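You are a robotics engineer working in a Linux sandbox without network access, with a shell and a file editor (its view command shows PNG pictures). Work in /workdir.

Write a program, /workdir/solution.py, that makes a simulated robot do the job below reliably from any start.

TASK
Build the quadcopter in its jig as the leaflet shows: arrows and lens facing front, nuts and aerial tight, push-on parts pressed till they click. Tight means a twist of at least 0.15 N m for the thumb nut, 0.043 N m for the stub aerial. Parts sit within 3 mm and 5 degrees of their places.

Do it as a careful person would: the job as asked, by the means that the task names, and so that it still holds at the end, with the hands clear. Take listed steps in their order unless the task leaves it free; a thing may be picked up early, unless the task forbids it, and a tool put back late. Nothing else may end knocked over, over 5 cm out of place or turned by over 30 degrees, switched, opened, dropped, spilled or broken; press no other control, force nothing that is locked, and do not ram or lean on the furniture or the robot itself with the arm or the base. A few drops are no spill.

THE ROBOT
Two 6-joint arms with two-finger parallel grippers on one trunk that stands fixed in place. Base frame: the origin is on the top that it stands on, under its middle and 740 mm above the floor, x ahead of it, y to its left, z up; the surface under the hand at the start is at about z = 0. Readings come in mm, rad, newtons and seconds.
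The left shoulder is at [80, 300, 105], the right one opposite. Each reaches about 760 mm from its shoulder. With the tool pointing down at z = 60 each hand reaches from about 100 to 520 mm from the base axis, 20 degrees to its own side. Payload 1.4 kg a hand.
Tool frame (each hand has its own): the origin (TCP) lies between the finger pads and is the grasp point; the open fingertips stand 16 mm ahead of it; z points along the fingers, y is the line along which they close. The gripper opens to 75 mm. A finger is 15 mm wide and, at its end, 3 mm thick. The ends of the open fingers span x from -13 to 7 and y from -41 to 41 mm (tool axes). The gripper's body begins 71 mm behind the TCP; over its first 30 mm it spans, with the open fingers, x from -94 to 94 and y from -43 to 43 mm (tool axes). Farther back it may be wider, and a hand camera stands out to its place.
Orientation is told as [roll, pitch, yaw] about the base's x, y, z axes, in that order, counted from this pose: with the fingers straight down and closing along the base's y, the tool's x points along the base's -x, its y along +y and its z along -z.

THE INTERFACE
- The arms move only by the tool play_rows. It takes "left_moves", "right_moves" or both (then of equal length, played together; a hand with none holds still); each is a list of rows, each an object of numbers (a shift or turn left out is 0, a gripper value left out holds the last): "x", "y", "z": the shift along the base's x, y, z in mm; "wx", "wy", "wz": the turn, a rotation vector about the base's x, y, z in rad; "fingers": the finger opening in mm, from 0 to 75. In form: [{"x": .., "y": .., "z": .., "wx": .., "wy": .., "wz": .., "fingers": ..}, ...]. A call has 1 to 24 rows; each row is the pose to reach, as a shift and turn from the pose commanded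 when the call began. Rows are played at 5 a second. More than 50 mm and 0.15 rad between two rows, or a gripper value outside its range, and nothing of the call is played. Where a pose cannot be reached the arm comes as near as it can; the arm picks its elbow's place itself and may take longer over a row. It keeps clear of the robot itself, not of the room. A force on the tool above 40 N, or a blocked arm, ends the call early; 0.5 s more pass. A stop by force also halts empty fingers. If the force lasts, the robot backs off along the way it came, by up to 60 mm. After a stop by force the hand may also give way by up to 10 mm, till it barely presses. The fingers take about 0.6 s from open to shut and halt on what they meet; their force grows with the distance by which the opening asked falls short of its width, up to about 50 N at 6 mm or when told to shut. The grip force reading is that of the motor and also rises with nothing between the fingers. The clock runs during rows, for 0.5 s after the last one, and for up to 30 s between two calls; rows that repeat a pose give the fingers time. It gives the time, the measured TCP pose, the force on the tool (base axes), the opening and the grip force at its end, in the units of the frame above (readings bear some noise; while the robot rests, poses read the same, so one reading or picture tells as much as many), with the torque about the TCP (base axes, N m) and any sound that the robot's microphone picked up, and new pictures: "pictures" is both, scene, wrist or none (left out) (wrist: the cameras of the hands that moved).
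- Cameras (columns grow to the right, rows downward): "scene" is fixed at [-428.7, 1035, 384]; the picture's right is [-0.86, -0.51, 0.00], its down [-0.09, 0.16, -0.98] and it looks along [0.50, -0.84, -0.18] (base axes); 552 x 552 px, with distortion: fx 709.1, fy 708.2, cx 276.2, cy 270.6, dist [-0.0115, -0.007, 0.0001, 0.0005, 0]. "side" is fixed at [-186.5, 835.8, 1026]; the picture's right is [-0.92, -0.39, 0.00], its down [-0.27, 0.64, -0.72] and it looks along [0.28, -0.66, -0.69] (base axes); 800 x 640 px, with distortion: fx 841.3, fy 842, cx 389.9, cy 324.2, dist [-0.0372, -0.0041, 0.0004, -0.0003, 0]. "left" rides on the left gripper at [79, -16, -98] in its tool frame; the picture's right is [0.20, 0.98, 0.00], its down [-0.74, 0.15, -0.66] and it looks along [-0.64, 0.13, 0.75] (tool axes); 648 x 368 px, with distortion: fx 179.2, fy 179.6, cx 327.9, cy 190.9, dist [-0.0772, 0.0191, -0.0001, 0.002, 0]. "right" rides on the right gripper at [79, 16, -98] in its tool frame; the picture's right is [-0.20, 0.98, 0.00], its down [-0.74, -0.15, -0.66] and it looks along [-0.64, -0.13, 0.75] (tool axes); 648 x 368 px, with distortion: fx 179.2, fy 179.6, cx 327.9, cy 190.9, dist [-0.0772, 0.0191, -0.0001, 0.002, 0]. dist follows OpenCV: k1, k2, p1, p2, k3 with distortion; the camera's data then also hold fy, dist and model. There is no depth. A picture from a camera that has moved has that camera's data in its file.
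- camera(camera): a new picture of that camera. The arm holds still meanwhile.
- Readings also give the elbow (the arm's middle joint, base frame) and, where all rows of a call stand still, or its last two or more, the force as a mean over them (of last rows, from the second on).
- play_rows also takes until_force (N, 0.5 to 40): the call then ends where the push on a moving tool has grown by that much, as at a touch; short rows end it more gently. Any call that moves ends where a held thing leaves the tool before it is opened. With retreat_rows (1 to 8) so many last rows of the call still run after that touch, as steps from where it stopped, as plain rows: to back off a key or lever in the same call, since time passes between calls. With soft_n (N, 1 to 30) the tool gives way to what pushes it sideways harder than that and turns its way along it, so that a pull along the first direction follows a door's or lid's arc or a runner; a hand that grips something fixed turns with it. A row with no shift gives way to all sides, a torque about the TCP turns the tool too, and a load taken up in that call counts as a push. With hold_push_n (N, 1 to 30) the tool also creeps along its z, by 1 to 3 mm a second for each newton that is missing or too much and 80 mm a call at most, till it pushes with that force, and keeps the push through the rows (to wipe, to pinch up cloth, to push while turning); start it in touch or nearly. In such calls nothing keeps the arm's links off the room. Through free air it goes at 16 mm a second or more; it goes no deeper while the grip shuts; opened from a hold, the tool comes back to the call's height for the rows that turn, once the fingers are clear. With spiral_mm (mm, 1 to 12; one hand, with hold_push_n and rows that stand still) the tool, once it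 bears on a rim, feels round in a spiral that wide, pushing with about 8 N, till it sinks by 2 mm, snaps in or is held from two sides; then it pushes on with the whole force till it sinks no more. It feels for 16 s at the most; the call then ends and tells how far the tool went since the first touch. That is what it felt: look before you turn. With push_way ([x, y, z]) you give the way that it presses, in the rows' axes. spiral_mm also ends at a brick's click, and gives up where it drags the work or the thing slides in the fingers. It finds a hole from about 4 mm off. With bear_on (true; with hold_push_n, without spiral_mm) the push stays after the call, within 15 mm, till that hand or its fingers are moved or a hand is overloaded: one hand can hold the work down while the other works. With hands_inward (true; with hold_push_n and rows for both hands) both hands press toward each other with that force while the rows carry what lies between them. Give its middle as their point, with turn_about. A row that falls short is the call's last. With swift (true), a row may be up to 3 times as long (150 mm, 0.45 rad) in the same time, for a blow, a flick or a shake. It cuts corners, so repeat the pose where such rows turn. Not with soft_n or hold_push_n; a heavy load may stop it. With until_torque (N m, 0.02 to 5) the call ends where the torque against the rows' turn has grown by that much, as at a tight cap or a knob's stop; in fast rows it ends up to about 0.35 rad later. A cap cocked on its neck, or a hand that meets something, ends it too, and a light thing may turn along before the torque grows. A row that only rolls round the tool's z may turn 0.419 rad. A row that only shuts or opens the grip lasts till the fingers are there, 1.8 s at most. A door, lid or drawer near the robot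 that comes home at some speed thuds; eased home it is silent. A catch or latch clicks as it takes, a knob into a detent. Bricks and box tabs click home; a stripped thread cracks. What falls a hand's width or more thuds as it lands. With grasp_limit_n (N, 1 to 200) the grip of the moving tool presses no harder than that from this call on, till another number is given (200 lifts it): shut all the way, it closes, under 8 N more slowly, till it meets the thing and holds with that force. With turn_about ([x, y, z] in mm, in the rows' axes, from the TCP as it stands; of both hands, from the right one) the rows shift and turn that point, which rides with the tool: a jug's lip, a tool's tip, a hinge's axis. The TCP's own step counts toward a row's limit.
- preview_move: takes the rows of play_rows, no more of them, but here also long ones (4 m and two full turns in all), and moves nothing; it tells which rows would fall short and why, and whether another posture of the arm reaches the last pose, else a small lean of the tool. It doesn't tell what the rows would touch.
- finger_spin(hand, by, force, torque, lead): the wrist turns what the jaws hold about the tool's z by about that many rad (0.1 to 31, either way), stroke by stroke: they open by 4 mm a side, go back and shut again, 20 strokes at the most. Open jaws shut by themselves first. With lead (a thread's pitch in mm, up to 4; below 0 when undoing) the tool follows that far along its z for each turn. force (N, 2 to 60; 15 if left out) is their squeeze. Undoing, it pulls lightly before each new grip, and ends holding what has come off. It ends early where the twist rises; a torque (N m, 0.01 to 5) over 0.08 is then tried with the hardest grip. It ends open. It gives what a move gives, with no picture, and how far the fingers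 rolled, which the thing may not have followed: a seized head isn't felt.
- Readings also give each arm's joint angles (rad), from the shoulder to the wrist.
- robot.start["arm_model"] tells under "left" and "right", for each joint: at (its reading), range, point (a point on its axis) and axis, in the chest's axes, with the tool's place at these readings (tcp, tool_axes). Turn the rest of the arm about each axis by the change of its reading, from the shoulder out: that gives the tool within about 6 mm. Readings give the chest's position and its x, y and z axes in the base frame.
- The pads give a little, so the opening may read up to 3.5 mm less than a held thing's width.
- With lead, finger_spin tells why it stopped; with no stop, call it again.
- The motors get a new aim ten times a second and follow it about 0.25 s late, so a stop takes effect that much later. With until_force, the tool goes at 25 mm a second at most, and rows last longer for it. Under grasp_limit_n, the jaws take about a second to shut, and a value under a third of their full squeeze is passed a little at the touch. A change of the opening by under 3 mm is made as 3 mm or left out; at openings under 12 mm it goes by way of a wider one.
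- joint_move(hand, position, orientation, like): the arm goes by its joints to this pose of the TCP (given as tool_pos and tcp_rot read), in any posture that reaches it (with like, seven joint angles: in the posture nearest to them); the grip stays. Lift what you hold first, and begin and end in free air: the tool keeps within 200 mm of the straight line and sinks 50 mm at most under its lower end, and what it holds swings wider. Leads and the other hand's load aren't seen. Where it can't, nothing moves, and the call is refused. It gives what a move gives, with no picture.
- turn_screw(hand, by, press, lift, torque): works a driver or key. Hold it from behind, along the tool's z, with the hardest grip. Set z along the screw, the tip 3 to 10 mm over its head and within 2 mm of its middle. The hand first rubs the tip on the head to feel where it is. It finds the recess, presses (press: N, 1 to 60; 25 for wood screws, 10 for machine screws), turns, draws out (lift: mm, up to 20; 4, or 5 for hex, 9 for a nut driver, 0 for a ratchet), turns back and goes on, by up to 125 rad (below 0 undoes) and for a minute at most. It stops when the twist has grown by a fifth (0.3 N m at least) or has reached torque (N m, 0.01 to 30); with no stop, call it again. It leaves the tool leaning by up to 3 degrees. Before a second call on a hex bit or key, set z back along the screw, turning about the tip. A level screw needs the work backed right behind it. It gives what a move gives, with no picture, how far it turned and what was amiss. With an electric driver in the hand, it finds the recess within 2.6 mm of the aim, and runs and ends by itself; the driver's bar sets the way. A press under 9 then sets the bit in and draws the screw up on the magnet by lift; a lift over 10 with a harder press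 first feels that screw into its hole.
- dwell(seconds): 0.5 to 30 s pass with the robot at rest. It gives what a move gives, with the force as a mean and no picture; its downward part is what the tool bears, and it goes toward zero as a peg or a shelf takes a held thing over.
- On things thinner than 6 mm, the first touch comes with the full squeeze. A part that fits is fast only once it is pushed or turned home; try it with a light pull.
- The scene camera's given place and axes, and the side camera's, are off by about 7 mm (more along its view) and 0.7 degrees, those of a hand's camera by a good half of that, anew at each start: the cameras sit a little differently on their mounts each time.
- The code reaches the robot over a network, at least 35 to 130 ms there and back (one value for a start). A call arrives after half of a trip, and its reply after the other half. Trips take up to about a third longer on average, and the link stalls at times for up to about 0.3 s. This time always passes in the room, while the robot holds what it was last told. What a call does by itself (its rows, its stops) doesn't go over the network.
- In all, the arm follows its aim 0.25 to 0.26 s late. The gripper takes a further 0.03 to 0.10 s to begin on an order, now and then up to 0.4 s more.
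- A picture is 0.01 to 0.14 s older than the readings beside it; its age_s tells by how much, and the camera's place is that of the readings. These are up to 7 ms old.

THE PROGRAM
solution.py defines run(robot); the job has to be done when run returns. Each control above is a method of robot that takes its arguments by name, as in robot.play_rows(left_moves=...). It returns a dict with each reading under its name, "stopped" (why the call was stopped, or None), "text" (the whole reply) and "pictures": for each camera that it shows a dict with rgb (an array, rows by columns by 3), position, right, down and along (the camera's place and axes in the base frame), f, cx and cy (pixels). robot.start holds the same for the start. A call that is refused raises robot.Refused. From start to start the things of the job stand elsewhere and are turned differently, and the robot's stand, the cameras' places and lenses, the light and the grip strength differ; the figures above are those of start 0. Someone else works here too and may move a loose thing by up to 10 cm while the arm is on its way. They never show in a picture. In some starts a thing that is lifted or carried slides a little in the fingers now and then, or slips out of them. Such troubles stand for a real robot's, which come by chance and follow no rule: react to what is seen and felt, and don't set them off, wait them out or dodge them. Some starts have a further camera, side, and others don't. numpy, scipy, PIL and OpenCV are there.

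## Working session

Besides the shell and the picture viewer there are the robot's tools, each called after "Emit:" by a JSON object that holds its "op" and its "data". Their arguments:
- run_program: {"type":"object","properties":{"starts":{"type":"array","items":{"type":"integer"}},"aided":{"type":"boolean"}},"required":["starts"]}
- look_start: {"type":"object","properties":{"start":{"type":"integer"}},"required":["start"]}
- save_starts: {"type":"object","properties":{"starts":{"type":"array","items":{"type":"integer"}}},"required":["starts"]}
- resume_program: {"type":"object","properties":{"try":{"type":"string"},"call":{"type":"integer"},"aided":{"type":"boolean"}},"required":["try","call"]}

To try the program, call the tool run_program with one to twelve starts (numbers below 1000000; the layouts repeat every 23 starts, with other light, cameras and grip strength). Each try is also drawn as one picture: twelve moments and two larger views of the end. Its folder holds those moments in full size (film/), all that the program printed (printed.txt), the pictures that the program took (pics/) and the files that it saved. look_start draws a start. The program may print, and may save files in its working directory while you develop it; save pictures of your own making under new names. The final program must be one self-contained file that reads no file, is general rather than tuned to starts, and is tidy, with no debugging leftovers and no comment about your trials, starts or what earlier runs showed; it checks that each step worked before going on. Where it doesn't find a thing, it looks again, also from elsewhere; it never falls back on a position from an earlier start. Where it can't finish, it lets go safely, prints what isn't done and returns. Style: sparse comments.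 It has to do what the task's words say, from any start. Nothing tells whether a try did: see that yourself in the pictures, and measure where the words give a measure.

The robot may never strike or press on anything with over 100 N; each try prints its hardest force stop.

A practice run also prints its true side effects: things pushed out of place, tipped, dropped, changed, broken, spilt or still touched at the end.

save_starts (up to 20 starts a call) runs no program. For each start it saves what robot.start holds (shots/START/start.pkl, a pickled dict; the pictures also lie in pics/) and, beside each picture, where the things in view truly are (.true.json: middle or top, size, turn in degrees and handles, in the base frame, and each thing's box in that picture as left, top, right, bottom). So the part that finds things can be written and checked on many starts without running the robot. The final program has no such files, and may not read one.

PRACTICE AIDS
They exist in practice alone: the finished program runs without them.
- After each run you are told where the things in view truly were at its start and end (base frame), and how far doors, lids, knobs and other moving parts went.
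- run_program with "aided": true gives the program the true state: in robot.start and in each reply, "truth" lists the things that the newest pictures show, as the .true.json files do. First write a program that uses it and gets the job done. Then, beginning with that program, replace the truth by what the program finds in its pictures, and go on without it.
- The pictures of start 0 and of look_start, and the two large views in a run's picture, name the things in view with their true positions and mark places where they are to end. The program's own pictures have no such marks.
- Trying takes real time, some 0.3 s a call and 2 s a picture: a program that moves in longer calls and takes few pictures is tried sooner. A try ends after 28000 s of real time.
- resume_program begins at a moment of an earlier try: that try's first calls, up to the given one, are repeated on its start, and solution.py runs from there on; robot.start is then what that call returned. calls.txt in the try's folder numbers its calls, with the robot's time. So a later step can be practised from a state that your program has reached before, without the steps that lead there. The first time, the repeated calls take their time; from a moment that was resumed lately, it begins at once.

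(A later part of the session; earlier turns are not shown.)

```bash
cd /workdir && wc -l src/*.py && ls runs | tail -15 && cat /tmp/s.sh && cat dev/mk.sh && cat dev/full.py && cat dev/common.py
```

```text
    87 src/a_geom.py
   365 src/b_vision.py
   148 src/c_models.py
   167 src/d_kin.py
   105 src/e_room.py
   169 src/f_find.py
   175 src/g_hand.py
   408 src/h_cell.py
   198 src/i_plan.py
    20 src/j_goals.py
   134 src/k_handle.py
   303 src/l_fit.py
   154 src/m_job.py
    14 src/z_run.py
  2447 total
041_start73
042_start73
043_start73
044_start101
044_start81
044_start82
044_start83
044_start84
044_start85
044_start86
044_start87
044_start88
044_start89
044_start90
044_start91
#!/bin/bash
for f in /workdir/runs/$1_*/log.txt; do echo "--- $(basename $(dirname $f)) $(grep -c '^== ' $f) legs"; grep '^\(Trying\|While\|!!!!\|ALL\|END\|missing\|clearing\|CLICK\|sol\.\|[A-Za-z]*Error\|Stopping\|Not done\|The quad\)' $f | cut -c1-130 | uniq -c | head -${N:-14}; done
#!/bin/bash
cd /workdir; cat src/[a-y]_*.py dev/common.py "$@" > solution.py; python -m py_compile solution.py
_do_step=Job.do_step
def _ds(self,step):
    try: return _do_step(self,step)
    except GiveUp as e:
        print('!!!! GIVEUP',e)
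        if any(h.load for h in self.cell.hands) or len(self.done)<5 or 'MOCK' in os.environ: raise
        return Part(step.kind,self.goal(step))
Job.do_step=_ds
def finish_run(job):
    try:
        if job.cell.jig is None:
            job.cell.take_stock(); print('missing',[k.name for k in KINDS if job.cell.missing(k)]); checkpoint(job)
        job.build(); job.look_over()
        print('ALL DONE',job.doubts)
    except BaseException: traceback.print_exc(file=sys.stdout)
    try: job.finish()
    except BaseException: traceback.print_exc(file=sys.stdout)
    print('END t %.0f cpu %.0f rss %d'%(job.cell.hands[0].robot.t,time.process_time(),rss()))
def run(robot):
    quiet(); robot=Counted(robot); robot.cap=3800
    finish_run(Job(Cell(robot)))


import pickle,time,os,sys,traceback,types,glob,resource
np.set_printoptions(precision=2,suppress=True,linewidth=170)
SOL=types.ModuleType('sol'); sys.modules['sol']=SOL
for _n,_v in list(globals().items()):
    if isinstance(_v,type) and _v.__module__==__name__ or _n in ('Hold','Leg','Step','Thread'): _v.__module__='sol'; setattr(SOL,_n,_v)
SHARED={k.name:k for k in KINDS+[JIG]}; SHARED.update({'m '+k.name:k.model for k in KINDS+[JIG]}); SHARED.update(plate=PLATE,stand=STAND); NAME={id(k.model):k.name for k in KINDS+[JIG]}; NAME.update({id(PLATE):'plate',id(STAND):'stand'})
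class TimeUp(BaseException): pass
class Counted:
    cap=1e9
    def __init__(s,robot,n=0): s.robot,s.n,s.start,s.Refused=robot,n,robot.start,robot.Refused; s.t=robot.start.get('time_s',0)
    def __getattr__(s,name):
        def call(**k):
            if s.t>s.cap: s.cap=1e9; raise TimeUp()
            r=getattr(s.robot,name)(**k); s.n+=1; s.t=r.get('time_s',s.t); return r
        return call
def save_state(c,robot,tag):
    class P(pickle.Pickler):
        def persistent_id(s,o):
            if o is robot: return 'robot'
            if isinstance(o,Heights) or o is c.top or any(o is h.reply for h in c.hands): return 'none'
            if isinstance(o,(Kind,Model)):
                for n,v in SHARED.items():
                    if v is o: return n
    with open('ck_%d_%s.pkl'%(robot.n,tag),'wb') as f: P(f).dump(c)
def load_state(path,robot):
    class U(pickle.Unpickler):
        def persistent_load(s,n): return robot if n=='robot' else None if n=='none' else SHARED[n]
    c=U(open(path,'rb')).load(); c.lay_ground()
    for h in c.hands:
        for k,v in dict(failed=[],sounds=[],hold=None).items(): h.__dict__.setdefault(k,v)
    if robot:
        for h in c.hands: h.read(robot.start)
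    return c
def resume(robot,folder,n):
    robot=Counted(robot,n); return load_state(glob.glob('/workdir/runs/%s/ck_%d_*.pkl'%(folder,n))[0],robot),robot
def slim(v):
    d={k:x for k,x in v.__dict__.items() if k not in ('exposure','riders','free')}
    d['gain'],d['light']=v.exposure.gain,np.float16(v.exposure.light[::2,::2]); return d
def put(name,x):
    if not os.environ.get('NOPUT'):
        with open(name,'ab') as f: pickle.dump(x,f)
def get_all(name):
    out=[]
    with open(name,'rb') as f:
        while True:
            try: out.append(pickle.load(f))
            except Exception: return out[0] if len(out)==1 and isinstance(out[0],list) else out
def dump_views(views):
    for v in views: put('views.pkl',slim(v))
NOTES=[0]; CURRENT=[None,None]
def note(tag,*a):
    out=[tag]
    hs=[x for x in a if isinstance(x,Hand)]
    if hs and CURRENT[0] and tag.strip() in ('lowered','stroke','push','stirred') and 'truth' in hs[0].reply: a=a+('TRUE',tr(hs[0],CURRENT[0],CURRENT[1]))
    for x in a:
        if isinstance(x,View):
            put('notes.pkl',(tag,slim(x),[(NAME.get(id(b.model),'plate'),b.T) for b in a if isinstance(b,Body)])); out.append('#%d'%NOTES[0]); NOTES[0]+=1
        elif isinstance(x,Body): out.append('sup %.2f ext %d'%(x.support,x.extent)+(' match %.2f shown %.2f'%(x.match,x.shown) if hasattr(x,'match') else ''))
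        elif isinstance(x,Hand): out.append('gap %.1f F %s'%(x.gap,x.force.round(1)))
        elif isinstance(x,np.ndarray) and x.shape==(6,) and abs(x[3:]).max()<0.2 and (x<0).any(): out.append(str(np.r_[x[:3],x[3:]/DEG].round(1)))
        else: out.append(str(x))
    print(*out)
def best_leg(c,kind,goal):
    plans=[Planner(c,p,goal) for p in c.parts if p.kind is kind and p.state=='loose']
    for P in sorted(plans,key=lambda P:getattr(P.best_leg(),'cost',99)):
        leg=P.first_leg()
        if leg: break
    return leg,P.part
def said(h):
    t=h.reply['text'].split('\n'); return ' | '.join(l for l in t if not l.startswith(('left_','right_','chest','time_s','left joints','right joints')))
def quiet(): sys.stdout=open('log.txt','w',1)
_play=Hand.play
def _logged(self,aims,fingers=None,look=False,**how):
    a0,q0,r=self.aim,self.q,'raised'
    try: r=_play(self,aims,fingers,look,**how); return r
    finally:
        R=self.reply
        put('plays.pkl',dict(side=self.side,a0=a0,q0=q0,aims=np.array(aims),q=self.q,how=how,stopped=r,force=self.force,torque=np.array(R[self.side+'_torque']),t=R['time_s'],n=getattr(self.robot,'n',0),said=said(self),fingers=fingers,gap=self.gap))
Hand.play=_logged
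_picture=Hand.picture
def _pic(self):
    v=_picture(self); v.call=getattr(self.robot,'n',0); v.hash=int(v.exposure.raw[::3,::3].sum()); return v
Hand.picture=_pic
def tr(h,name,near):
    L=[t for t in h.reply.get('truth',[]) if name in t['name']]
    L.sort(key=lambda t:norm(np.array(t['centre'][:2])-near[:2]))
    return [L[0][k] for k in ('centre','yaw','tilt')] if L else None
def jac(side,q):
    fr=links(side,q); T=fr[-1]@FLANGE; ax=joint_axes(fr)
    return np.c_[np.cross(ax,T[:3,3]-fr[:,:3,3])/1000,ax]
def rss(): return resource.getrusage(resource.RUSAGE_SELF).ru_maxrss//1024
def checkpoint(job):
    c=job.cell; r=c.hands[0].robot; c.dev=(job.done,job.fast,job.doubts); save_state(c,r,'s%d'%len(job.done)); print('## step',len(job.done),'call',r.n,'t %.0f cpu %.0f rss %d'%(r.t,time.process_time(),rss()))
def job_of(c):
    job=Job(c)
    if isinstance(getattr(c,'dev',None),tuple) and len(c.dev)>=2:
        job.done,job.fast=c.dev[0],c.dev[1] or []
        if len(c.dev)>2: job.doubts=c.dev[2]
    return job
_fit_part=Fitter.fit_part
def _fp(self,leg,fussy):
    CURRENT[:]=leg.hand.load.kind.name,leg.target[:3,3]; print('goal',leg.target[:3,3].round(1)); return _fit_part(self,leg,fussy)
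Fitter.fit_part=_fp
```

```bash
cd /workdir && cat src/m_job.py src/z_run.py
```

```text
# ---------------------------------------------------------------- the job

class Job(Fitter):
    def __init__(self, cell):
        super().__init__(cell)
        self.done, self.doubts = [], []

    def goal(self, step):
        if step.host is None or step.host >= len(self.done):
            return self.cell.jig.T @ step.seat
        return self.done[step.host].T @ inv(STEPS[step.host].seat) @ step.seat

    def loose(self, kind):
        return [part for part in self.cell.parts if part.kind is kind and part.state == 'loose']

    def choose(self, step):
        """The loose part that is easiest to bring to the step's seat, and its first leg."""
        for attempt in range(3):
            if attempt or not self.loose(step.kind):
                self.cell.find_again(self.loose(step.kind), [], step.kind)
            plans = [Planner(self.cell, part, self.goal(step)) for part in self.loose(step.kind)]
            for plan in sorted(plans, key=lambda plan: getattr(plan.best_leg(), 'cost', np.inf)):
                leg = plan.first_leg()
                if leg:
                    return plan.part, leg
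            for hand in self.cell.hands:
                hand.failed = []
        raise GiveUp(f'no {step.kind.name} is {"within reach" if plans else "to be found"}')

    def recover(self, leg, goal):
        """Gets the hand clear and empty after a fault."""
        for _ in range(3):
            try:
                self.back_off(leg.hand)
                if leg.hand.load:
                    self.put_down(leg._replace(last=True), goal)
                return
            except Fault as fault:
                print(f'While recovering: {fault}.')
        if leg.hand.load:
            raise GiveUp(f'the {leg.hand.load.kind.name} could not be put down')

    def secure(self, hand, part):
        if not any(self.drive_home(hand, part) for _ in range(3)):
            self.doubts.append(f'a {part.kind.name} {"has not come tight" if part.kind in THREADS else "has not clicked"}')

    def do_step(self, step):
        faults, moves, goal = 0, 0, self.goal(step)
        self.aim_at(None if step.host is None else self.done[step.host])
        for _ in range(14):
            (part, leg), home = self.choose(step), step.kind not in (*PUSHED, *THREADS)
            note('==', step.kind.name, part.middle()[:2].round(), leg.hand.side, 'last' if leg.last else 'via', 'cost %.1f pen %.1f' % (leg.cost, leg.hold.penalty), 'tilt %.0f/%.0f' % tuple(np.arccos(min(1, -(T @ leg.grasp)[2, 2])) / DEG for T in (leg.source, leg.target)), 't', max(h.reply['time_s'] for h in self.cell.hands))
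            try:
                self.take(part, leg, fussy=moves < 2)
                if leg.last:
                    home = self.fit_part(leg, fussy=faults < 2)
                else:
                    self.put_down(leg, goal)
            except Fault as fault:
                print(f'Trying again: {fault}.')
                if isinstance(fault, Moved):
                    moves += 1
                else:
                    faults += 1
                    leg.hand.failed.append(leg.hand.readings((leg.source if part.state == 'loose' else leg.target) @ leg.grasp))
                self.recover(leg, goal)
            if part.state == 'fitted' and self.stays_in_place(leg.hand, part):
                if not home:
                    self.secure(leg.hand, part)
                return part
        raise GiveUp(f'the {step.kind.name} could not be fitted')

    def true_up(self, hand, nut):
        """The arms creep round while the first nut is run down, and it then clamps all four: sets them straight."""
        arms, seats = self.done[:4], self.cell.jig.T @ ARM_SEATS
        for allowed in (1.6, 2, 2.3, 2.6):
            self.aim_at(None)
            self.measure(self.done[:5], hand)
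            off = [norm((arm.T - seat)[:2, 3]) for arm, seat in zip(arms, seats)]
            note('askew', np.round(off, 1), [round(apply(inv(seat), arm.T[:3, 3])[1], 1) for arm, seat in zip(arms, seats)])
            if max(off) < allowed:
                return
            try:
                self.slacken(hand, nut)
                for arm, seat in itertools.compress(zip(arms, seats), np.greater(off, 1.1)):
                    self.straighten(arm, seat)
            except Fault as fault:
                print(f'Trying again: {fault}.')
                self.back_off(self.cell.hand_out())
            self.aim_at(None)
            self.secure(hand, nut)

    def clear_round_jig(self):
        """Moves away the parts that the growing quadcopter would put out of reach."""
        cell = self.cell
        for part in [part for part in cell.parts if abs(part.middle() - cell.jig.T[:3, 3]).max() < 190]:
            number = max(k for k, step in enumerate(STEPS) if step.kind is part.kind)
            goal, to_come = self.goal(STEPS[number]), [Body(step.kind.model, self.goal(step)) for step in STEPS[:number]]
            later = Planner(cell, part, goal, to_come).first_leg()
            if number > 4 and (later is None or later.cost > 22):
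                plan = Planner(cell, part, goal)
                plan.add_stations()
                plan.to_go[:plan.ends] = np.inf
                leg = plan.best_leg() or plan.best_leg(rough=True)
                note('clearing', part.kind.name, part.middle().round(), later and later.cost, leg and leg.cost)
                if leg:
                    try:
                        self.take(part, leg)
                        self.put_down(leg, goal)
                    except Fault:
                        self.recover(leg, goal)

    def build(self):
        if not self.done:
            self.clear_round_jig()
        for step in STEPS[len(self.done):]:
            part = self.do_step(step)
            self.done.append(part)
            for hand in self.cell.hands:
                hand.failed = []
            if len(self.done) == CLAMPED:
                self.true_up(self.cell.hand_out(), part)
            elif len(self.done) == BOLTED:
                self.measure(self.done[:5], self.cell.hand_out())
                self.fast += self.done
            elif len(self.done) > BOLTED:
                self.fast.append(part)
            checkpoint(self)  # DEV

    def look_over(self):
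        """Notes the parts that no picture of the finished quadcopter shows in their places."""
        cell, unseen = self.cell, [part for part in self.done if part.kind is not CONTROLLER]
        for hand, slant in itertools.product((cell.hand_out(), cell.other(cell.hand_out())), (0.1, 0.6)):
            view = unseen and cell.look_at(hand, cell.jig.T[:3, 3] + DECK * UP, 210, slant)
            for part in list(unseen) if view else ():
                self.aim_at(None, part)
                if self.seen_in_place(view, part):
                    unseen.remove(part)
        self.doubts += [f'a {part.kind.name} cannot be seen in its place' for part in unseen]

    def finish(self):
        """Leaves the hands empty and clear of the work."""
        for hand in self.cell.hands:
            with contextlib.suppress(Fault, GiveUp):
                if hand.load:
                    kind = hand.load.kind
                    self.recover(Leg(0, hand, hand.hold, None, None, None, 0, True), self.goal(next(s for s in STEPS if s.kind is kind)))
        for hand, _ in itertools.product(self.cell.hands, range(3)):
            with contextlib.suppress(Fault):
                if abs(hand.q - PARKED).max() > 0.15:
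                    self.back_off(hand)
                    self.cell.park(hand)


def run(robot):
    job = Job(Cell(robot))
    try:
        job.cell.take_stock()
        job.build()
        job.look_over()
    except (Fault, GiveUp) as trouble:
        print(f'Stopping: {trouble}.')
    finally:
        job.finish()
    to_do = [f'a {step.kind.name} is not fitted' for step in STEPS[len(job.done):]]
    print('Not done: ' + '; '.join(job.doubts + to_do) + '.' if job.doubts or to_do else 'The quadcopter is built.')
```

```bash
cd /workdir && cat src/l_fit.py src/k_handle.py
```

```text
# ---------------------------------------------------------------- fitting parts

Thread = collections.namedtuple('Thread', 'length pitch twist')
THREADS = {NUT: Thread(5.0, 0.8, 0.22), AERIAL: Thread(2.1, 0.7, 0.08)}
PROPS = (TEAL_PROP, ORANGE_PROP)
PUSHED = (CONTROLLER, DOME, NOSE, PUCK, *PROPS)
PLAY_IN_JIG = spread_of((0.7, 0.7, 0.05), (0.05, 0.05, 1.2))
PLAY_ON_STUDS = spread_of((1.8, 1.8, 0.1), (0.1, 0.1, 2))
TRIALS = [(0, 0), (0, 0), (0, 0), (1.5, 0), (-1.5, 0), (0, 1.5), (0, -1.5)]
STIRS = [(4, 2.5), (6, 3)]
BOXES = {BATTERY: (14.35, 28, 0), NOSE: (9.9, 10.95, 0)}
# How a box goes into its pocket: its lean, and its lowest corner's offset outwards and over the rim.
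LEANING = [(0.25, -2, 3), (0.25, -2, -3.3), (0.25, 3.3, -3.3), (0, 3, -4.3)]
SLACK = 1.4


def arc(a, b, step):
    """Angles from a to b that slow down at the end."""
    shares = np.linspace(0, 1, int(abs(b - a) / step) + 2)[1:-1]
    return a + (b - a) * np.r_[shares, (shares[-1:] + 3) / 4, 1]


class Fitter(Handler):
    """Brings held parts to their seats.

    fast lists the parts that can no longer shift on the base plate; host is the one of them that is to carry the next.
    """

    def __init__(self, cell):
        super().__init__(cell)
        self.fast, self.host, self.frame = [], None, PLATE

    def aim_at(self, host, but=None):
        own = inv(self.cell.jig.T)
        solids = [s.moved(own @ part.T) for part in self.fast if part not in (host, but) for s in part.model.solids]
        self.host, self.frame = host, Model(PLATE.solids + solids, 1.5)

    def jig_scene(self, but=None):
        jig = self.cell.jig
        rest = [part for part in self.cell.standing(but)[1:] if part not in self.fast]
        return ([Body(self.host.model, self.host.T, PLAY_ON_STUDS)] if self.host else []) + [
            Body(self.frame, jig.T, PLAY_IN_JIG), Body(STAND, jig.T), *backdrop(rest, jig.T[:3, 3], 200)]

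    def sight(self, hand):
        """The correction to the hand's own reckoning, from a look at the jig, and how far its load has slid."""
        view, scene = self.cell.look(hand), self.jig_scene()
        view.spread, expected = spread_of(1.5, 0.3), scene[0].T
        view.riders += [(hand.load.model, hand.grip)] if hand.load else []
        fit([view], scene, (4, 2.5, 1.5))
        note('jig', view, scene[0], gap_between(view.T, hand.camera()), gap_between(scene[0].T, expected))
        view.spread, view.riders = None, view.riders[:1]
        bias = expected @ inv(scene[0].T) @ view.T @ inv(hand.camera())
        return bias, self.check_grip(hand, view, scene) if hand.load else 0

    def height(self, hand, goal, bias):
        return self.held_at(hand, bias)[2, 3] - goal[2, 3]

    def stir(self, hand, aim, bias, reach, press):
        """Slides the held part round on what it has come to rest on, bearing down lightly, so that it drops in."""
        centre = self.tool_for(hand, shifted(aim, (self.height(hand, aim, bias) - press) * UP), bias)
        way = [reach * share * rz(k * PI / 4 + reach)[0] for k, share in enumerate(np.linspace(0.4, 1, 20))]
        hand.play(hand.readings(np.array([shifted(centre, shift) for shift in way])))
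        note(' stirred', gap_between(self.held_at(hand, bias), aim), hand)

    def lean_in(self, hand, aim, bias, attempt):
        """Slides a box's lowest corner into that of its pocket and stands it up there, if there is room to lean it."""
        kind, ways = hand.load.kind, []
        for out in np.c_[CORNERS, np.zeros(4)] if kind in BOXES else ():
            corner, axis = out * BOXES[kind], unit(np.cross(UP, out))
            tools = np.array([self.tool_for(hand, aim @ pose(corner + push * out + (ENTRY[kind] + z) * UP, rot(lean * axis))
                                            @ pose(-corner), bias) for lean, push, z in LEANING])
            q = hand.readings(tools)
            if hand.slack(q).min() > 0.02 and self.cell.heights.room(hand.side, hand.frames(q[1:3]), hand.gap, 0).min() > -0.2:
                ways.append(tools)
        if ways:
            above, *inside = sorted(ways, key=lambda tools: tools[0, 2, 2])[attempt % len(ways)]
            hand.line(above)
            hand.settle(above, 0.8, 2)
            for tool in inside:
                hand.line(tool, 2)
                note(' lean', gap_between(hand.tool(), tool), hand)
        return bool(ways)

    def lower(self, hand, aim, bias, low, high):
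        """Lowers the held part towards low, and tells whether it has got under high."""
        for stirring in (None, *STIRS):
            if stirring:
                self.stir(hand, aim, bias, *stirring)
            hand.line(self.tool_for(hand, shifted(aim, low * UP), bias), 2)
            note('lowered', gap_between(self.held_at(hand, bias), aim), hand, said(hand))
            if self.height(hand, aim, bias) < high:
                return True
        return False

    def entries(self, hand, goal, fussy):
        """Sets the held part onto what guides it, time after time; yields whenever it seems to have gone on."""
        kind = hand.load.kind
        entry, rest = ENTRY[kind], THREADS[kind].length if kind in THREADS else 1.2 * (kind in PUSHED)
        stages = [(entry - 5.5, entry - 2.5)] * (entry - rest > 6) + [(rest - 3, min(rest + 2.2, (rest + entry) / 2 - 0.2))]
        self.cell.travel(hand, hand.readings(self.tool_for(hand, shifted(goal, (entry + 9) * UP))))
        bias, slid = self.sight(hand)
        for attempt, trial in enumerate(TRIALS):
            if slid > 2.5 and fussy:
                raise Fault(f'the {kind.name} has slid in the fingers')
            aim = shifted(goal, np.r_[trial, 0])
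            above = shifted(aim, (entry + 2.5) * UP)
            hand.line(self.tool_for(hand, above, bias))
            hand.settle(self.tool_for(hand, above, bias), 1.2, 1)
            bias, slid = self.sight(hand)
            if not self.lean_in(hand, aim, bias, attempt):
                hand.settle(self.tool_for(hand, above, bias), 0.5, 4)
                note('lined up', gap_between(self.held_at(hand, bias), goal))
            if all(self.lower(hand, aim, bias, *stage) for stage in stages):
                yield bias
            hand.line(shifted(hand.tool(), (entry + 2.5 - self.height(hand, goal, bias)) * UP), 4)

    def push(self, hand, forces):
        """Pushes straight down, ever harder, till it clicks or the fingers slide."""
        start, sunk = hand.tool(), 0
        for force in forces:
            if self.clicked(hand) or sunk > 3.5 + 0.15 * force:
                break
            sunk = start[2, 3] - hand.bear_down(shifted(start, -sunk * UP), force)
            note(' push', force, 'sunk %.1f' % sunk, gap_between(hand.tool(), start), hand, said(hand))
        hand.bear_down(shifted(start, -min(sunk, 1.5) * UP), 0.5)
        return self.clicked(hand)

    def clicked(self, hand):
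        return any('snap' in sound or 'click' in sound for sound in hand.sounds)

    def press_from_above(self, hand, part):
        """Presses with the fingertips on a part that stands in its place."""
        hand.sounds = []
        gap = 7 * (part.kind in PROPS)
        top = part.model.corners[:, 2].max() - 0.3 * gap
        tools = np.array([pose((top + 6 * abs(np.sin(tilt))) * UP, rz(turn) @ ry(tilt) @ DOWN) @ pose(-FINGER_END * UP)
                          for tilt in np.arange(-3, 4) * 0.15 for turn in np.arange(24) * PI / 12])
        cost = Planner(self.cell, part, part.T).costs(hand, part.T[None], tools, gap, 60, 14)[:, 0]
        tool = part.T @ tools[(cost + np.nan_to_num(abs(hand.readings(part.T @ tools) - hand.q)).max(1)).argmin()]
        self.cell.travel(hand, hand.readings(shifted(tool, 14 * UP)))
        hand.fingers(gap)
        tool = inv(self.sight(hand)[0]) @ tool
        hand.line(shifted(tool, 4 * UP))
        hand.settle(shifted(tool, 4 * UP))
        hand.line(shifted(tool, -2 * UP), 2)
        done = self.push(hand, (9, 16, 21, 25, 29, 33))
        hand.rise(HOVER)
        return done

    def turning(self, hand, kind, seat, seated):
        """The postures, by clockwise angle and height, that turn a part on its stud, and the angles' free range.

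        seat and seated are the poses of the part and the tool at the thread's end, as the hand reckons them.
        """
        def postures(angles, heights):
            return hand.readings(np.array([pose(seat[:3, 3] + z * UP, rz(-a)) @ pose(-seat[:3, 3]) @ seated
                                           for a, z in np.broadcast(angles, heights)]))

        angles = np.arange(-4.2, 4.21, 0.1)
        q = postures(angles, 0)
        free = hand.slack(q) > 0.035
        free[free] = self.cell.heights.room(hand.side, hand.frames(q[free]), opening(HOLDS[kind][0], True), -1) > -0.2
        return (postures, angles[~free & (angles < -0.25)].max(initial=-4.2) + 0.1,
                angles[~free & (angles > 0.25)].min(initial=4.2) - 0.1)

    def screw(self, hand, kind, seat, seated, length):
        """Runs a part down so much of its thread, stroke by stroke, till the twist has risen twice at the same spot."""
        thread, width, wide = THREADS[kind], HOLDS[kind][0].width, opening(HOLDS[kind][0], True) - 1
        postures, first, last = self.turning(hand, kind, seat, seated)
        home, whole = 2 * PI / thread.pitch * np.array([length, thread.length])
        angle, turned, rises, tight = 0, 0, 0, False
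        while not tight and turned < 2 * whole and hand.gap > width - 6:
            near = rises or turned + last - angle > home - 2
            way = arc(angle, last, 0.09 if near else 0.24)
            heights = np.maximum(length - (turned + way - angle) * thread.pitch / 2 / PI, 0) - 2 * (turned < 5)
            rose = hand.play(postures(way, heights), swift=not near, until_torque=thread.twist * (1 if near else 1.5))
            reached = wrap(heading(seated) - heading(hand.tool()) - (angle + last) / 2) + (angle + last) / 2
            rises = (rises + 1 if reached - angle < 0.6 else 1) if rose else 0
            note(' stroke', 'turned %.2f' % (turned + reached - angle), hand, hand.reply[hand.side + '_torque'], said(hand)[:70])
            if rose and reached < last - 0.1:
                way = arc(reached, min(reached + 0.3, last), 0.06)
                hand.play(postures(way, heights[0]))
                reached = way[-1]
                note(' stroke', 'on', hand, hand.reply[hand.side + '_torque'], said(hand)[:70])
            turned += reached - angle
            tight = rises > (1 if turned >= 0.9 * home else 5)
            if not tight:
                angle = max(first, reached - 1.3) if rose else first
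                back = postures(np.r_[[reached] * 2, arc(reached, angle, 0.24), [angle] * 4], max(heights[-1], 0))
                hand.play(back, {0: wide, len(back) - 3: 0}, swift=True)
        hand.fingers(wide)
        hand.rise(HOVER)
        return tight

    def reach_round(self, hand, hold, T, grasp):
        """Brings the open fingers down round a fitted part, and returns its pose as the hand reckons it."""
        self.cell.travel(hand, hand.readings(shifted(T @ grasp, HOVER * UP)))
        hand.fingers(opening(hold, True))
        T = inv(self.sight(hand)[0]) @ T
        self.descend(hand, T @ grasp)
        return T

    def reach_round_thread(self, hand, part):
        hold, plan = HOLDS[part.kind][0], Planner(self.cell, part, part.T)
        grasp = grasps(part.kind, 0, hold)
        cost = plan.onward(hand, hold, grasp, 0)
        g, k = np.unravel_index(cost.argmin(), cost.shape)
        seat = self.reach_round(hand, hold, plan.places[k], grasp[g])
        return seat, seat @ grasp[g]

    def screw_again(self, hand, part):
        poses = self.reach_round_thread(hand, part)
        hand.fingers(0)
        return self.screw(hand, part.kind, *poses, 0)

    def slacken(self, hand, nut):
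        postures, first, last = self.turning(hand, NUT, *self.reach_round_thread(hand, nut))
        start = np.clip(first + SLACK, 0, last)
        ahead = np.r_[arc(0, start, 0.12), [start] * 4]
        hand.play(postures(np.r_[ahead, arc(start, max(start - SLACK, first), 0.12)], 0), {len(ahead) - 3: 0})
        hand.fingers(opening(HOLDS[NUT][0], True))
        hand.rise(HOVER)

    def straighten(self, arm, seat):
        """Swings a loose motor arm to its seat by shutting the fingers on the motor from there."""
        hold, plan = HOLDS[ARM][-1], Planner(self.cell, arm, seat)
        grasp = grasps(ARM, 0, hold)
        cost = np.array([plan.costs(hand, seat[None], grasp, opening(hold, True), 30)[:, 0] for hand in self.cell.hands])
        h, g = np.unravel_index(cost.argmin(), cost.shape)
        if np.isfinite(cost[h, g]):
            hand = self.cell.hands[h]
            self.aim_at(arm)
            tool = self.reach_round(hand, hold, seat, grasp[g]) @ grasp[g]
            hand.fingers(0)
            hand.settle(tool, 0.4)
            note(' straightened', gap_between(hand.tool(), tool), hand)
            hand.fingers(opening(hold, True))
            hand.rise(HOVER)
            arm.T = seat

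    def fit_part(self, leg, fussy):
        """Fits the held part, and tells whether it has been felt or heard to go home."""
        hand, goal, part = leg.hand, leg.target, leg.hand.load
        hand.sounds = []
        for bias in self.entries(hand, goal, fussy):
            if part.kind in THREADS:
                seated = self.tool_for(hand, goal, bias)
                self.leave(hand, goal, 0, 'fitted')
                return self.screw(hand, part.kind, inv(bias) @ goal, seated, THREADS[part.kind].length)
            home = part.kind not in PUSHED or self.push(hand, (8, 13, 17, 20, 23))
            if home or self.height(hand, goal, bias) < 2.4:
                self.let_go(hand, opening(leg.hold, False), goal, 0, 'fitted')
                return home
        raise Fault(f'the {part.kind.name} does not go into its place')

    def drive_home(self, hand, part):
        """Tries once more to get a part that stands in its place clicked in or tight."""
        try:
            return (self.screw_again if part.kind in THREADS else self.press_from_above)(hand, part)
        except Fault as fault:
            print(f'Trying again: {fault}.')
            hand.failed.append(hand.q)
            self.back_off(hand)
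            return False

    def seen_in_place(self, view, part):
        seen, scene = Part(part.kind, part.T), self.jig_scene(part)
        seen.spread, view.spread = spread_of((1.5, 1.5, 1.5), (1, 1, 2)), spread_of(1.5, 0.3)
        fit([view], [*scene, seen], (4, 2.5, 1.5))
        judge(view, seen, scene)
        note('fitted', view, seen, gap_between(seen.T, scene[0].T @ inv(self.host.T if self.host else self.cell.jig.T) @ part.T))
        return seen.shown > 0.15 and seen.extent > 40 and seen.support + max(seen.match, 0) > 0.3

    def stays_in_place(self, hand, part):
        """Looks whether a part sits where it was left. It counts as lost only once it has been found elsewhere."""
        cell, views = self.cell, []
        for slant in (None, 0.2, 0.65):
            view = cell.look(hand) if slant is None else cell.look_at(hand, part.middle(), 190, slant)
            if view and self.seen_in_place(view, part):
                return True
            views += filter(None, [view])
        cell.find_again([part], views)
        if cell.missing(part.kind):
            cell.parts.append(part)
            cell.remap()
        return part in cell.parts

    def measure(self, parts, hand):
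        """Finds how the fitted parts truly sit on the base plate."""
        cell = self.cell
        views = [cell.look_at(hand, cell.jig.T[:3, 3] + DECK * UP, 190, slant) for slant in (0.1, 0.65)]
        views, scene = [view for view in views if view], [Body(self.frame, cell.jig.T, PLAY_IN_JIG), Body(STAND, cell.jig.T)]
        seen = [Body(part.model, part.T, PLAY_ON_STUDS) for part in parts]
        for view in views:
            view.spread = spread_of(1.5, 0.3)
        fit(views, scene + seen, (5, 3, 2, 1.5))
        for part, body in zip(parts, seen):
            T = cell.jig.T @ inv(scene[0].T) @ body.T
            note('measured', part.kind.name, body, gap_between(T, part.T))
            part.T = T
        cell.remap()


# ---------------------------------------------------------------- taking and leaving parts

class Handler:
    """Takes parts from the table and puts them down on it."""

    def __init__(self, cell):
        self.cell = cell

    def tool_for(self, hand, T, bias=np.eye(4)):
        """The tool pose that has the held part at T; bias corrects the hand's own reckoning."""
        return inv(bias) @ T @ inv(self.cell.cal.mount(hand.side) @ hand.grip)

    def held_at(self, hand, bias=np.eye(4)):
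        return bias @ hand.camera() @ hand.grip

    def descend(self, hand, tool):
        """Brings the open fingers down round a part; where they are to reach the table, till they touch it."""
        for height, stride in ((6, 10), (0, 3)):
            T = shifted(tool, height * UP)
            hand.line(T, stride)
            for tries_left in (2, 1, 0):
                hand.settle(T, 1.0 if height else 0.8, 2)
                if norm(gap_between(hand.tool(), T)[:3]) < 3:
                    break
                if hand.force[2] > 5 or not tries_left:
                    note('blocked', gap_between(hand.tool(), tool), hand, said(hand))
                    raise Fault(f'the {hand.side} hand has met something')
        if apply(tool, finger_points(FINGER_TIP, hand.gap))[:, 2].min() < 1.5 and hand.force[2] < 2.5:
            hand.line(shifted(tool, -1.3 * UP), 2)

    def as_gripped(self, hand, T, hold):
        """The pose of a part once the fingers have centred it, and whether they have also squared it."""
        tool, point = hand.tool(), apply(T, hold.point)
        y, square = tool[:3, 1], hold.faces is not None and hand.gap < hold.faces[1] + 0.5
        axis = T[:3, :3] @ hold.faces[0] if square else y if hold.faces else unit(y - T[:3, 2] * (T[:3, 2] @ y))
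        turn = np.cross(axis * np.sign(axis @ y), y)
        return pose(point + y * ((tool[:3, 3] - point) @ y), rot(unit(turn) * np.arcsin(norm(turn)))) @ pose(-point) @ T, square

    def take(self, part, leg, fussy=True):
        cell, hand, hold = self.cell, leg.hand, leg.hold
        view = cell.look_at(hand, part.middle(), 200)
        part.T = leg.source
        if view and not cell.review(view, part.middle()):
            raise Moved('something has been moved')
        hand.fingers(opening(hold, True))
        cell.travel(hand, hand.readings(shifted(part.T @ leg.grasp, HOVER * UP)))
        view = cell.look(hand)
        seen = refit(view, part, cell.standing(part), 4, 6)
        note('hover', view, seen, gap_between(seen.T, part.T), hand)
        if seen.is_gone() or fussy and not seen.seems_there():
            cell.find_again([part], [view])
            raise Moved(f'the {part.kind.name} is not where it was')
        part.T = seen.T if seen.support > 0.3 else part.T
        self.descend(hand, part.T @ leg.grasp)
        hand.fingers(0)
        if not (5 if hold.penalty else hold.width - 4.5) < hand.gap < hold.width + 2:
            raise Fault(f'the fingers have shut on {hand.gap:.0f} mm, which is not the {part.kind.name}')
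        T, square = self.as_gripped(hand, part.T, hold)
        view = cell.look(hand)
        seen = refit(view, Part(part.kind, T), cell.standing(part), 3, 3, 0.35 if square else 4)
        note('closed', view, seen, gap_between(seen.T, T), hand, gap_between(part.T @ leg.grasp, hand.tool()))
        hand.grip = inv(view.T) @ (seen.T if seen.support > 0.25 else T)
        hand.load, hand.hold, hand.held_gap, part.state = part, hold, hand.gap, 'held'
        if hold.penalty:
            self.check_grip(hand, view, cell.standing())
        cell.remap()
        hand.rise(HOVER)

    def check_grip(self, hand, view, scene):
        """Finds the held part anew, and tells how far it has slid in the fingers."""
        kind, axes, was = hand.load.kind, (view.T @ inv(self.cell.cal.mount(hand.side)))[:3, :3], view.T @ hand.grip
        scene, tries = backdrop(scene, was[:3, 3], 220), []
        pivot = (view.T @ inv(self.cell.cal.mount(hand.side)) @ [0, 0, FINGER_END - 5, 1])[:3]
        for swing, wide in [(0, 0), (0, 1), (-0.15, 1), (0.15, 1), (-0.35, 1), (0.35, 1)]:
            seen = Part(kind, pose(pivot, rot(swing * axes[:, 1])) @ pose(-pivot) @ was)
            seen.spread = spread_of((3, 1, 3), (3, 8, 5), axes) if wide else spread_of((0.4, 0.3, 0.4), 0.4, axes)
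            fit([view], [seen, *scene], (5, 3, 2, 1.5) if wide else (2, 1.5), 8 * wide)
            judge(view, seen, scene)
            tries.append((seen.support + 0.5 * seen.match - 0.12 * wide - 0.15 * abs(swing), seen))
            if wide and tries[0][0] > max(tries[1][0], 0.35):
                break
        seen = max(tries, key=lambda t: t[0])[1]
        slid = norm(apply(seen.T, kind.model.corners) - apply(was, kind.model.corners)).max() * (seen is not tries[0][1])
        note('held', view, seen, gap_between(seen.T, was), np.round([t[0] for t in tries], 2), 'slid %.1f' % slid)
        hand.grip = inv(view.T) @ seen.T if slid else hand.grip
        return slid

    def leave(self, hand, T, rest, state):
        part, hand.load = hand.load, None
        part.T, part.rest, part.state = T, rest, state
        self.cell.remap()

    def let_go(self, hand, gap, T, rest, state):
        self.leave(hand, T, rest, state)
        hand.fingers(gap)
        hand.rise(HOVER)

    def put_down(self, leg, goal):
        cell, hand, part = self.cell, leg.hand, leg.hand.load
        for _ in range(2):
            grasp = inv(cell.cal.mount(hand.side) @ hand.grip)
            if leg.last or norm(gap_between(grasp, leg.grasp)[3:]) > 5 * DEG:
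                leg = Planner(cell, part, goal).way_down(leg, grasp)
            cell.travel(hand, hand.readings(shifted(self.tool_for(hand, leg.target), HOVER * UP)))
            if self.check_grip(hand, cell.look(hand), cell.standing()) < 3:
                break
        tool = self.tool_for(hand, leg.target)
        hand.line(shifted(tool, 4 * UP))
        hand.settle(shifted(tool, 4 * UP), 1.0, 2)
        hand.line(shifted(tool, -2 * UP), 2)
        note('down', gap_between(hand.tool(), tool), hand)
        self.let_go(hand, opening(leg.hold, False), laid_flat(part.kind, leg.rest, leg.target), leg.rest, 'loose')
        view = cell.look(hand)
        seen = refit(view, part, cell.standing(part), 3, 5)
        note('left', view, seen, gap_between(seen.T, part.T))
        if seen.seems_there():
            part.T = seen.T
            cell.remap()
        elif seen.is_gone():
            cell.find_again([part], [view])

    def back_off(self, hand):
        """Leaves the hand a little higher than it was, and open unless it holds a part."""
        part = hand.load
        if part and hand.gap < hand.held_gap - 6:
            hand.load, part.T, part.state = None, pose(hand.tool()[:3, 3] * [1, 1, 0]), 'loose'
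            self.cell.find_again([part], [self.cell.look(hand)])
        elif self.cell.room(hand, hand.q) < 6:
            hand.relax()
            if not part:
                hand.fingers(min(hand.gap + 10, 75))
            hand.rise(HOVER)
```

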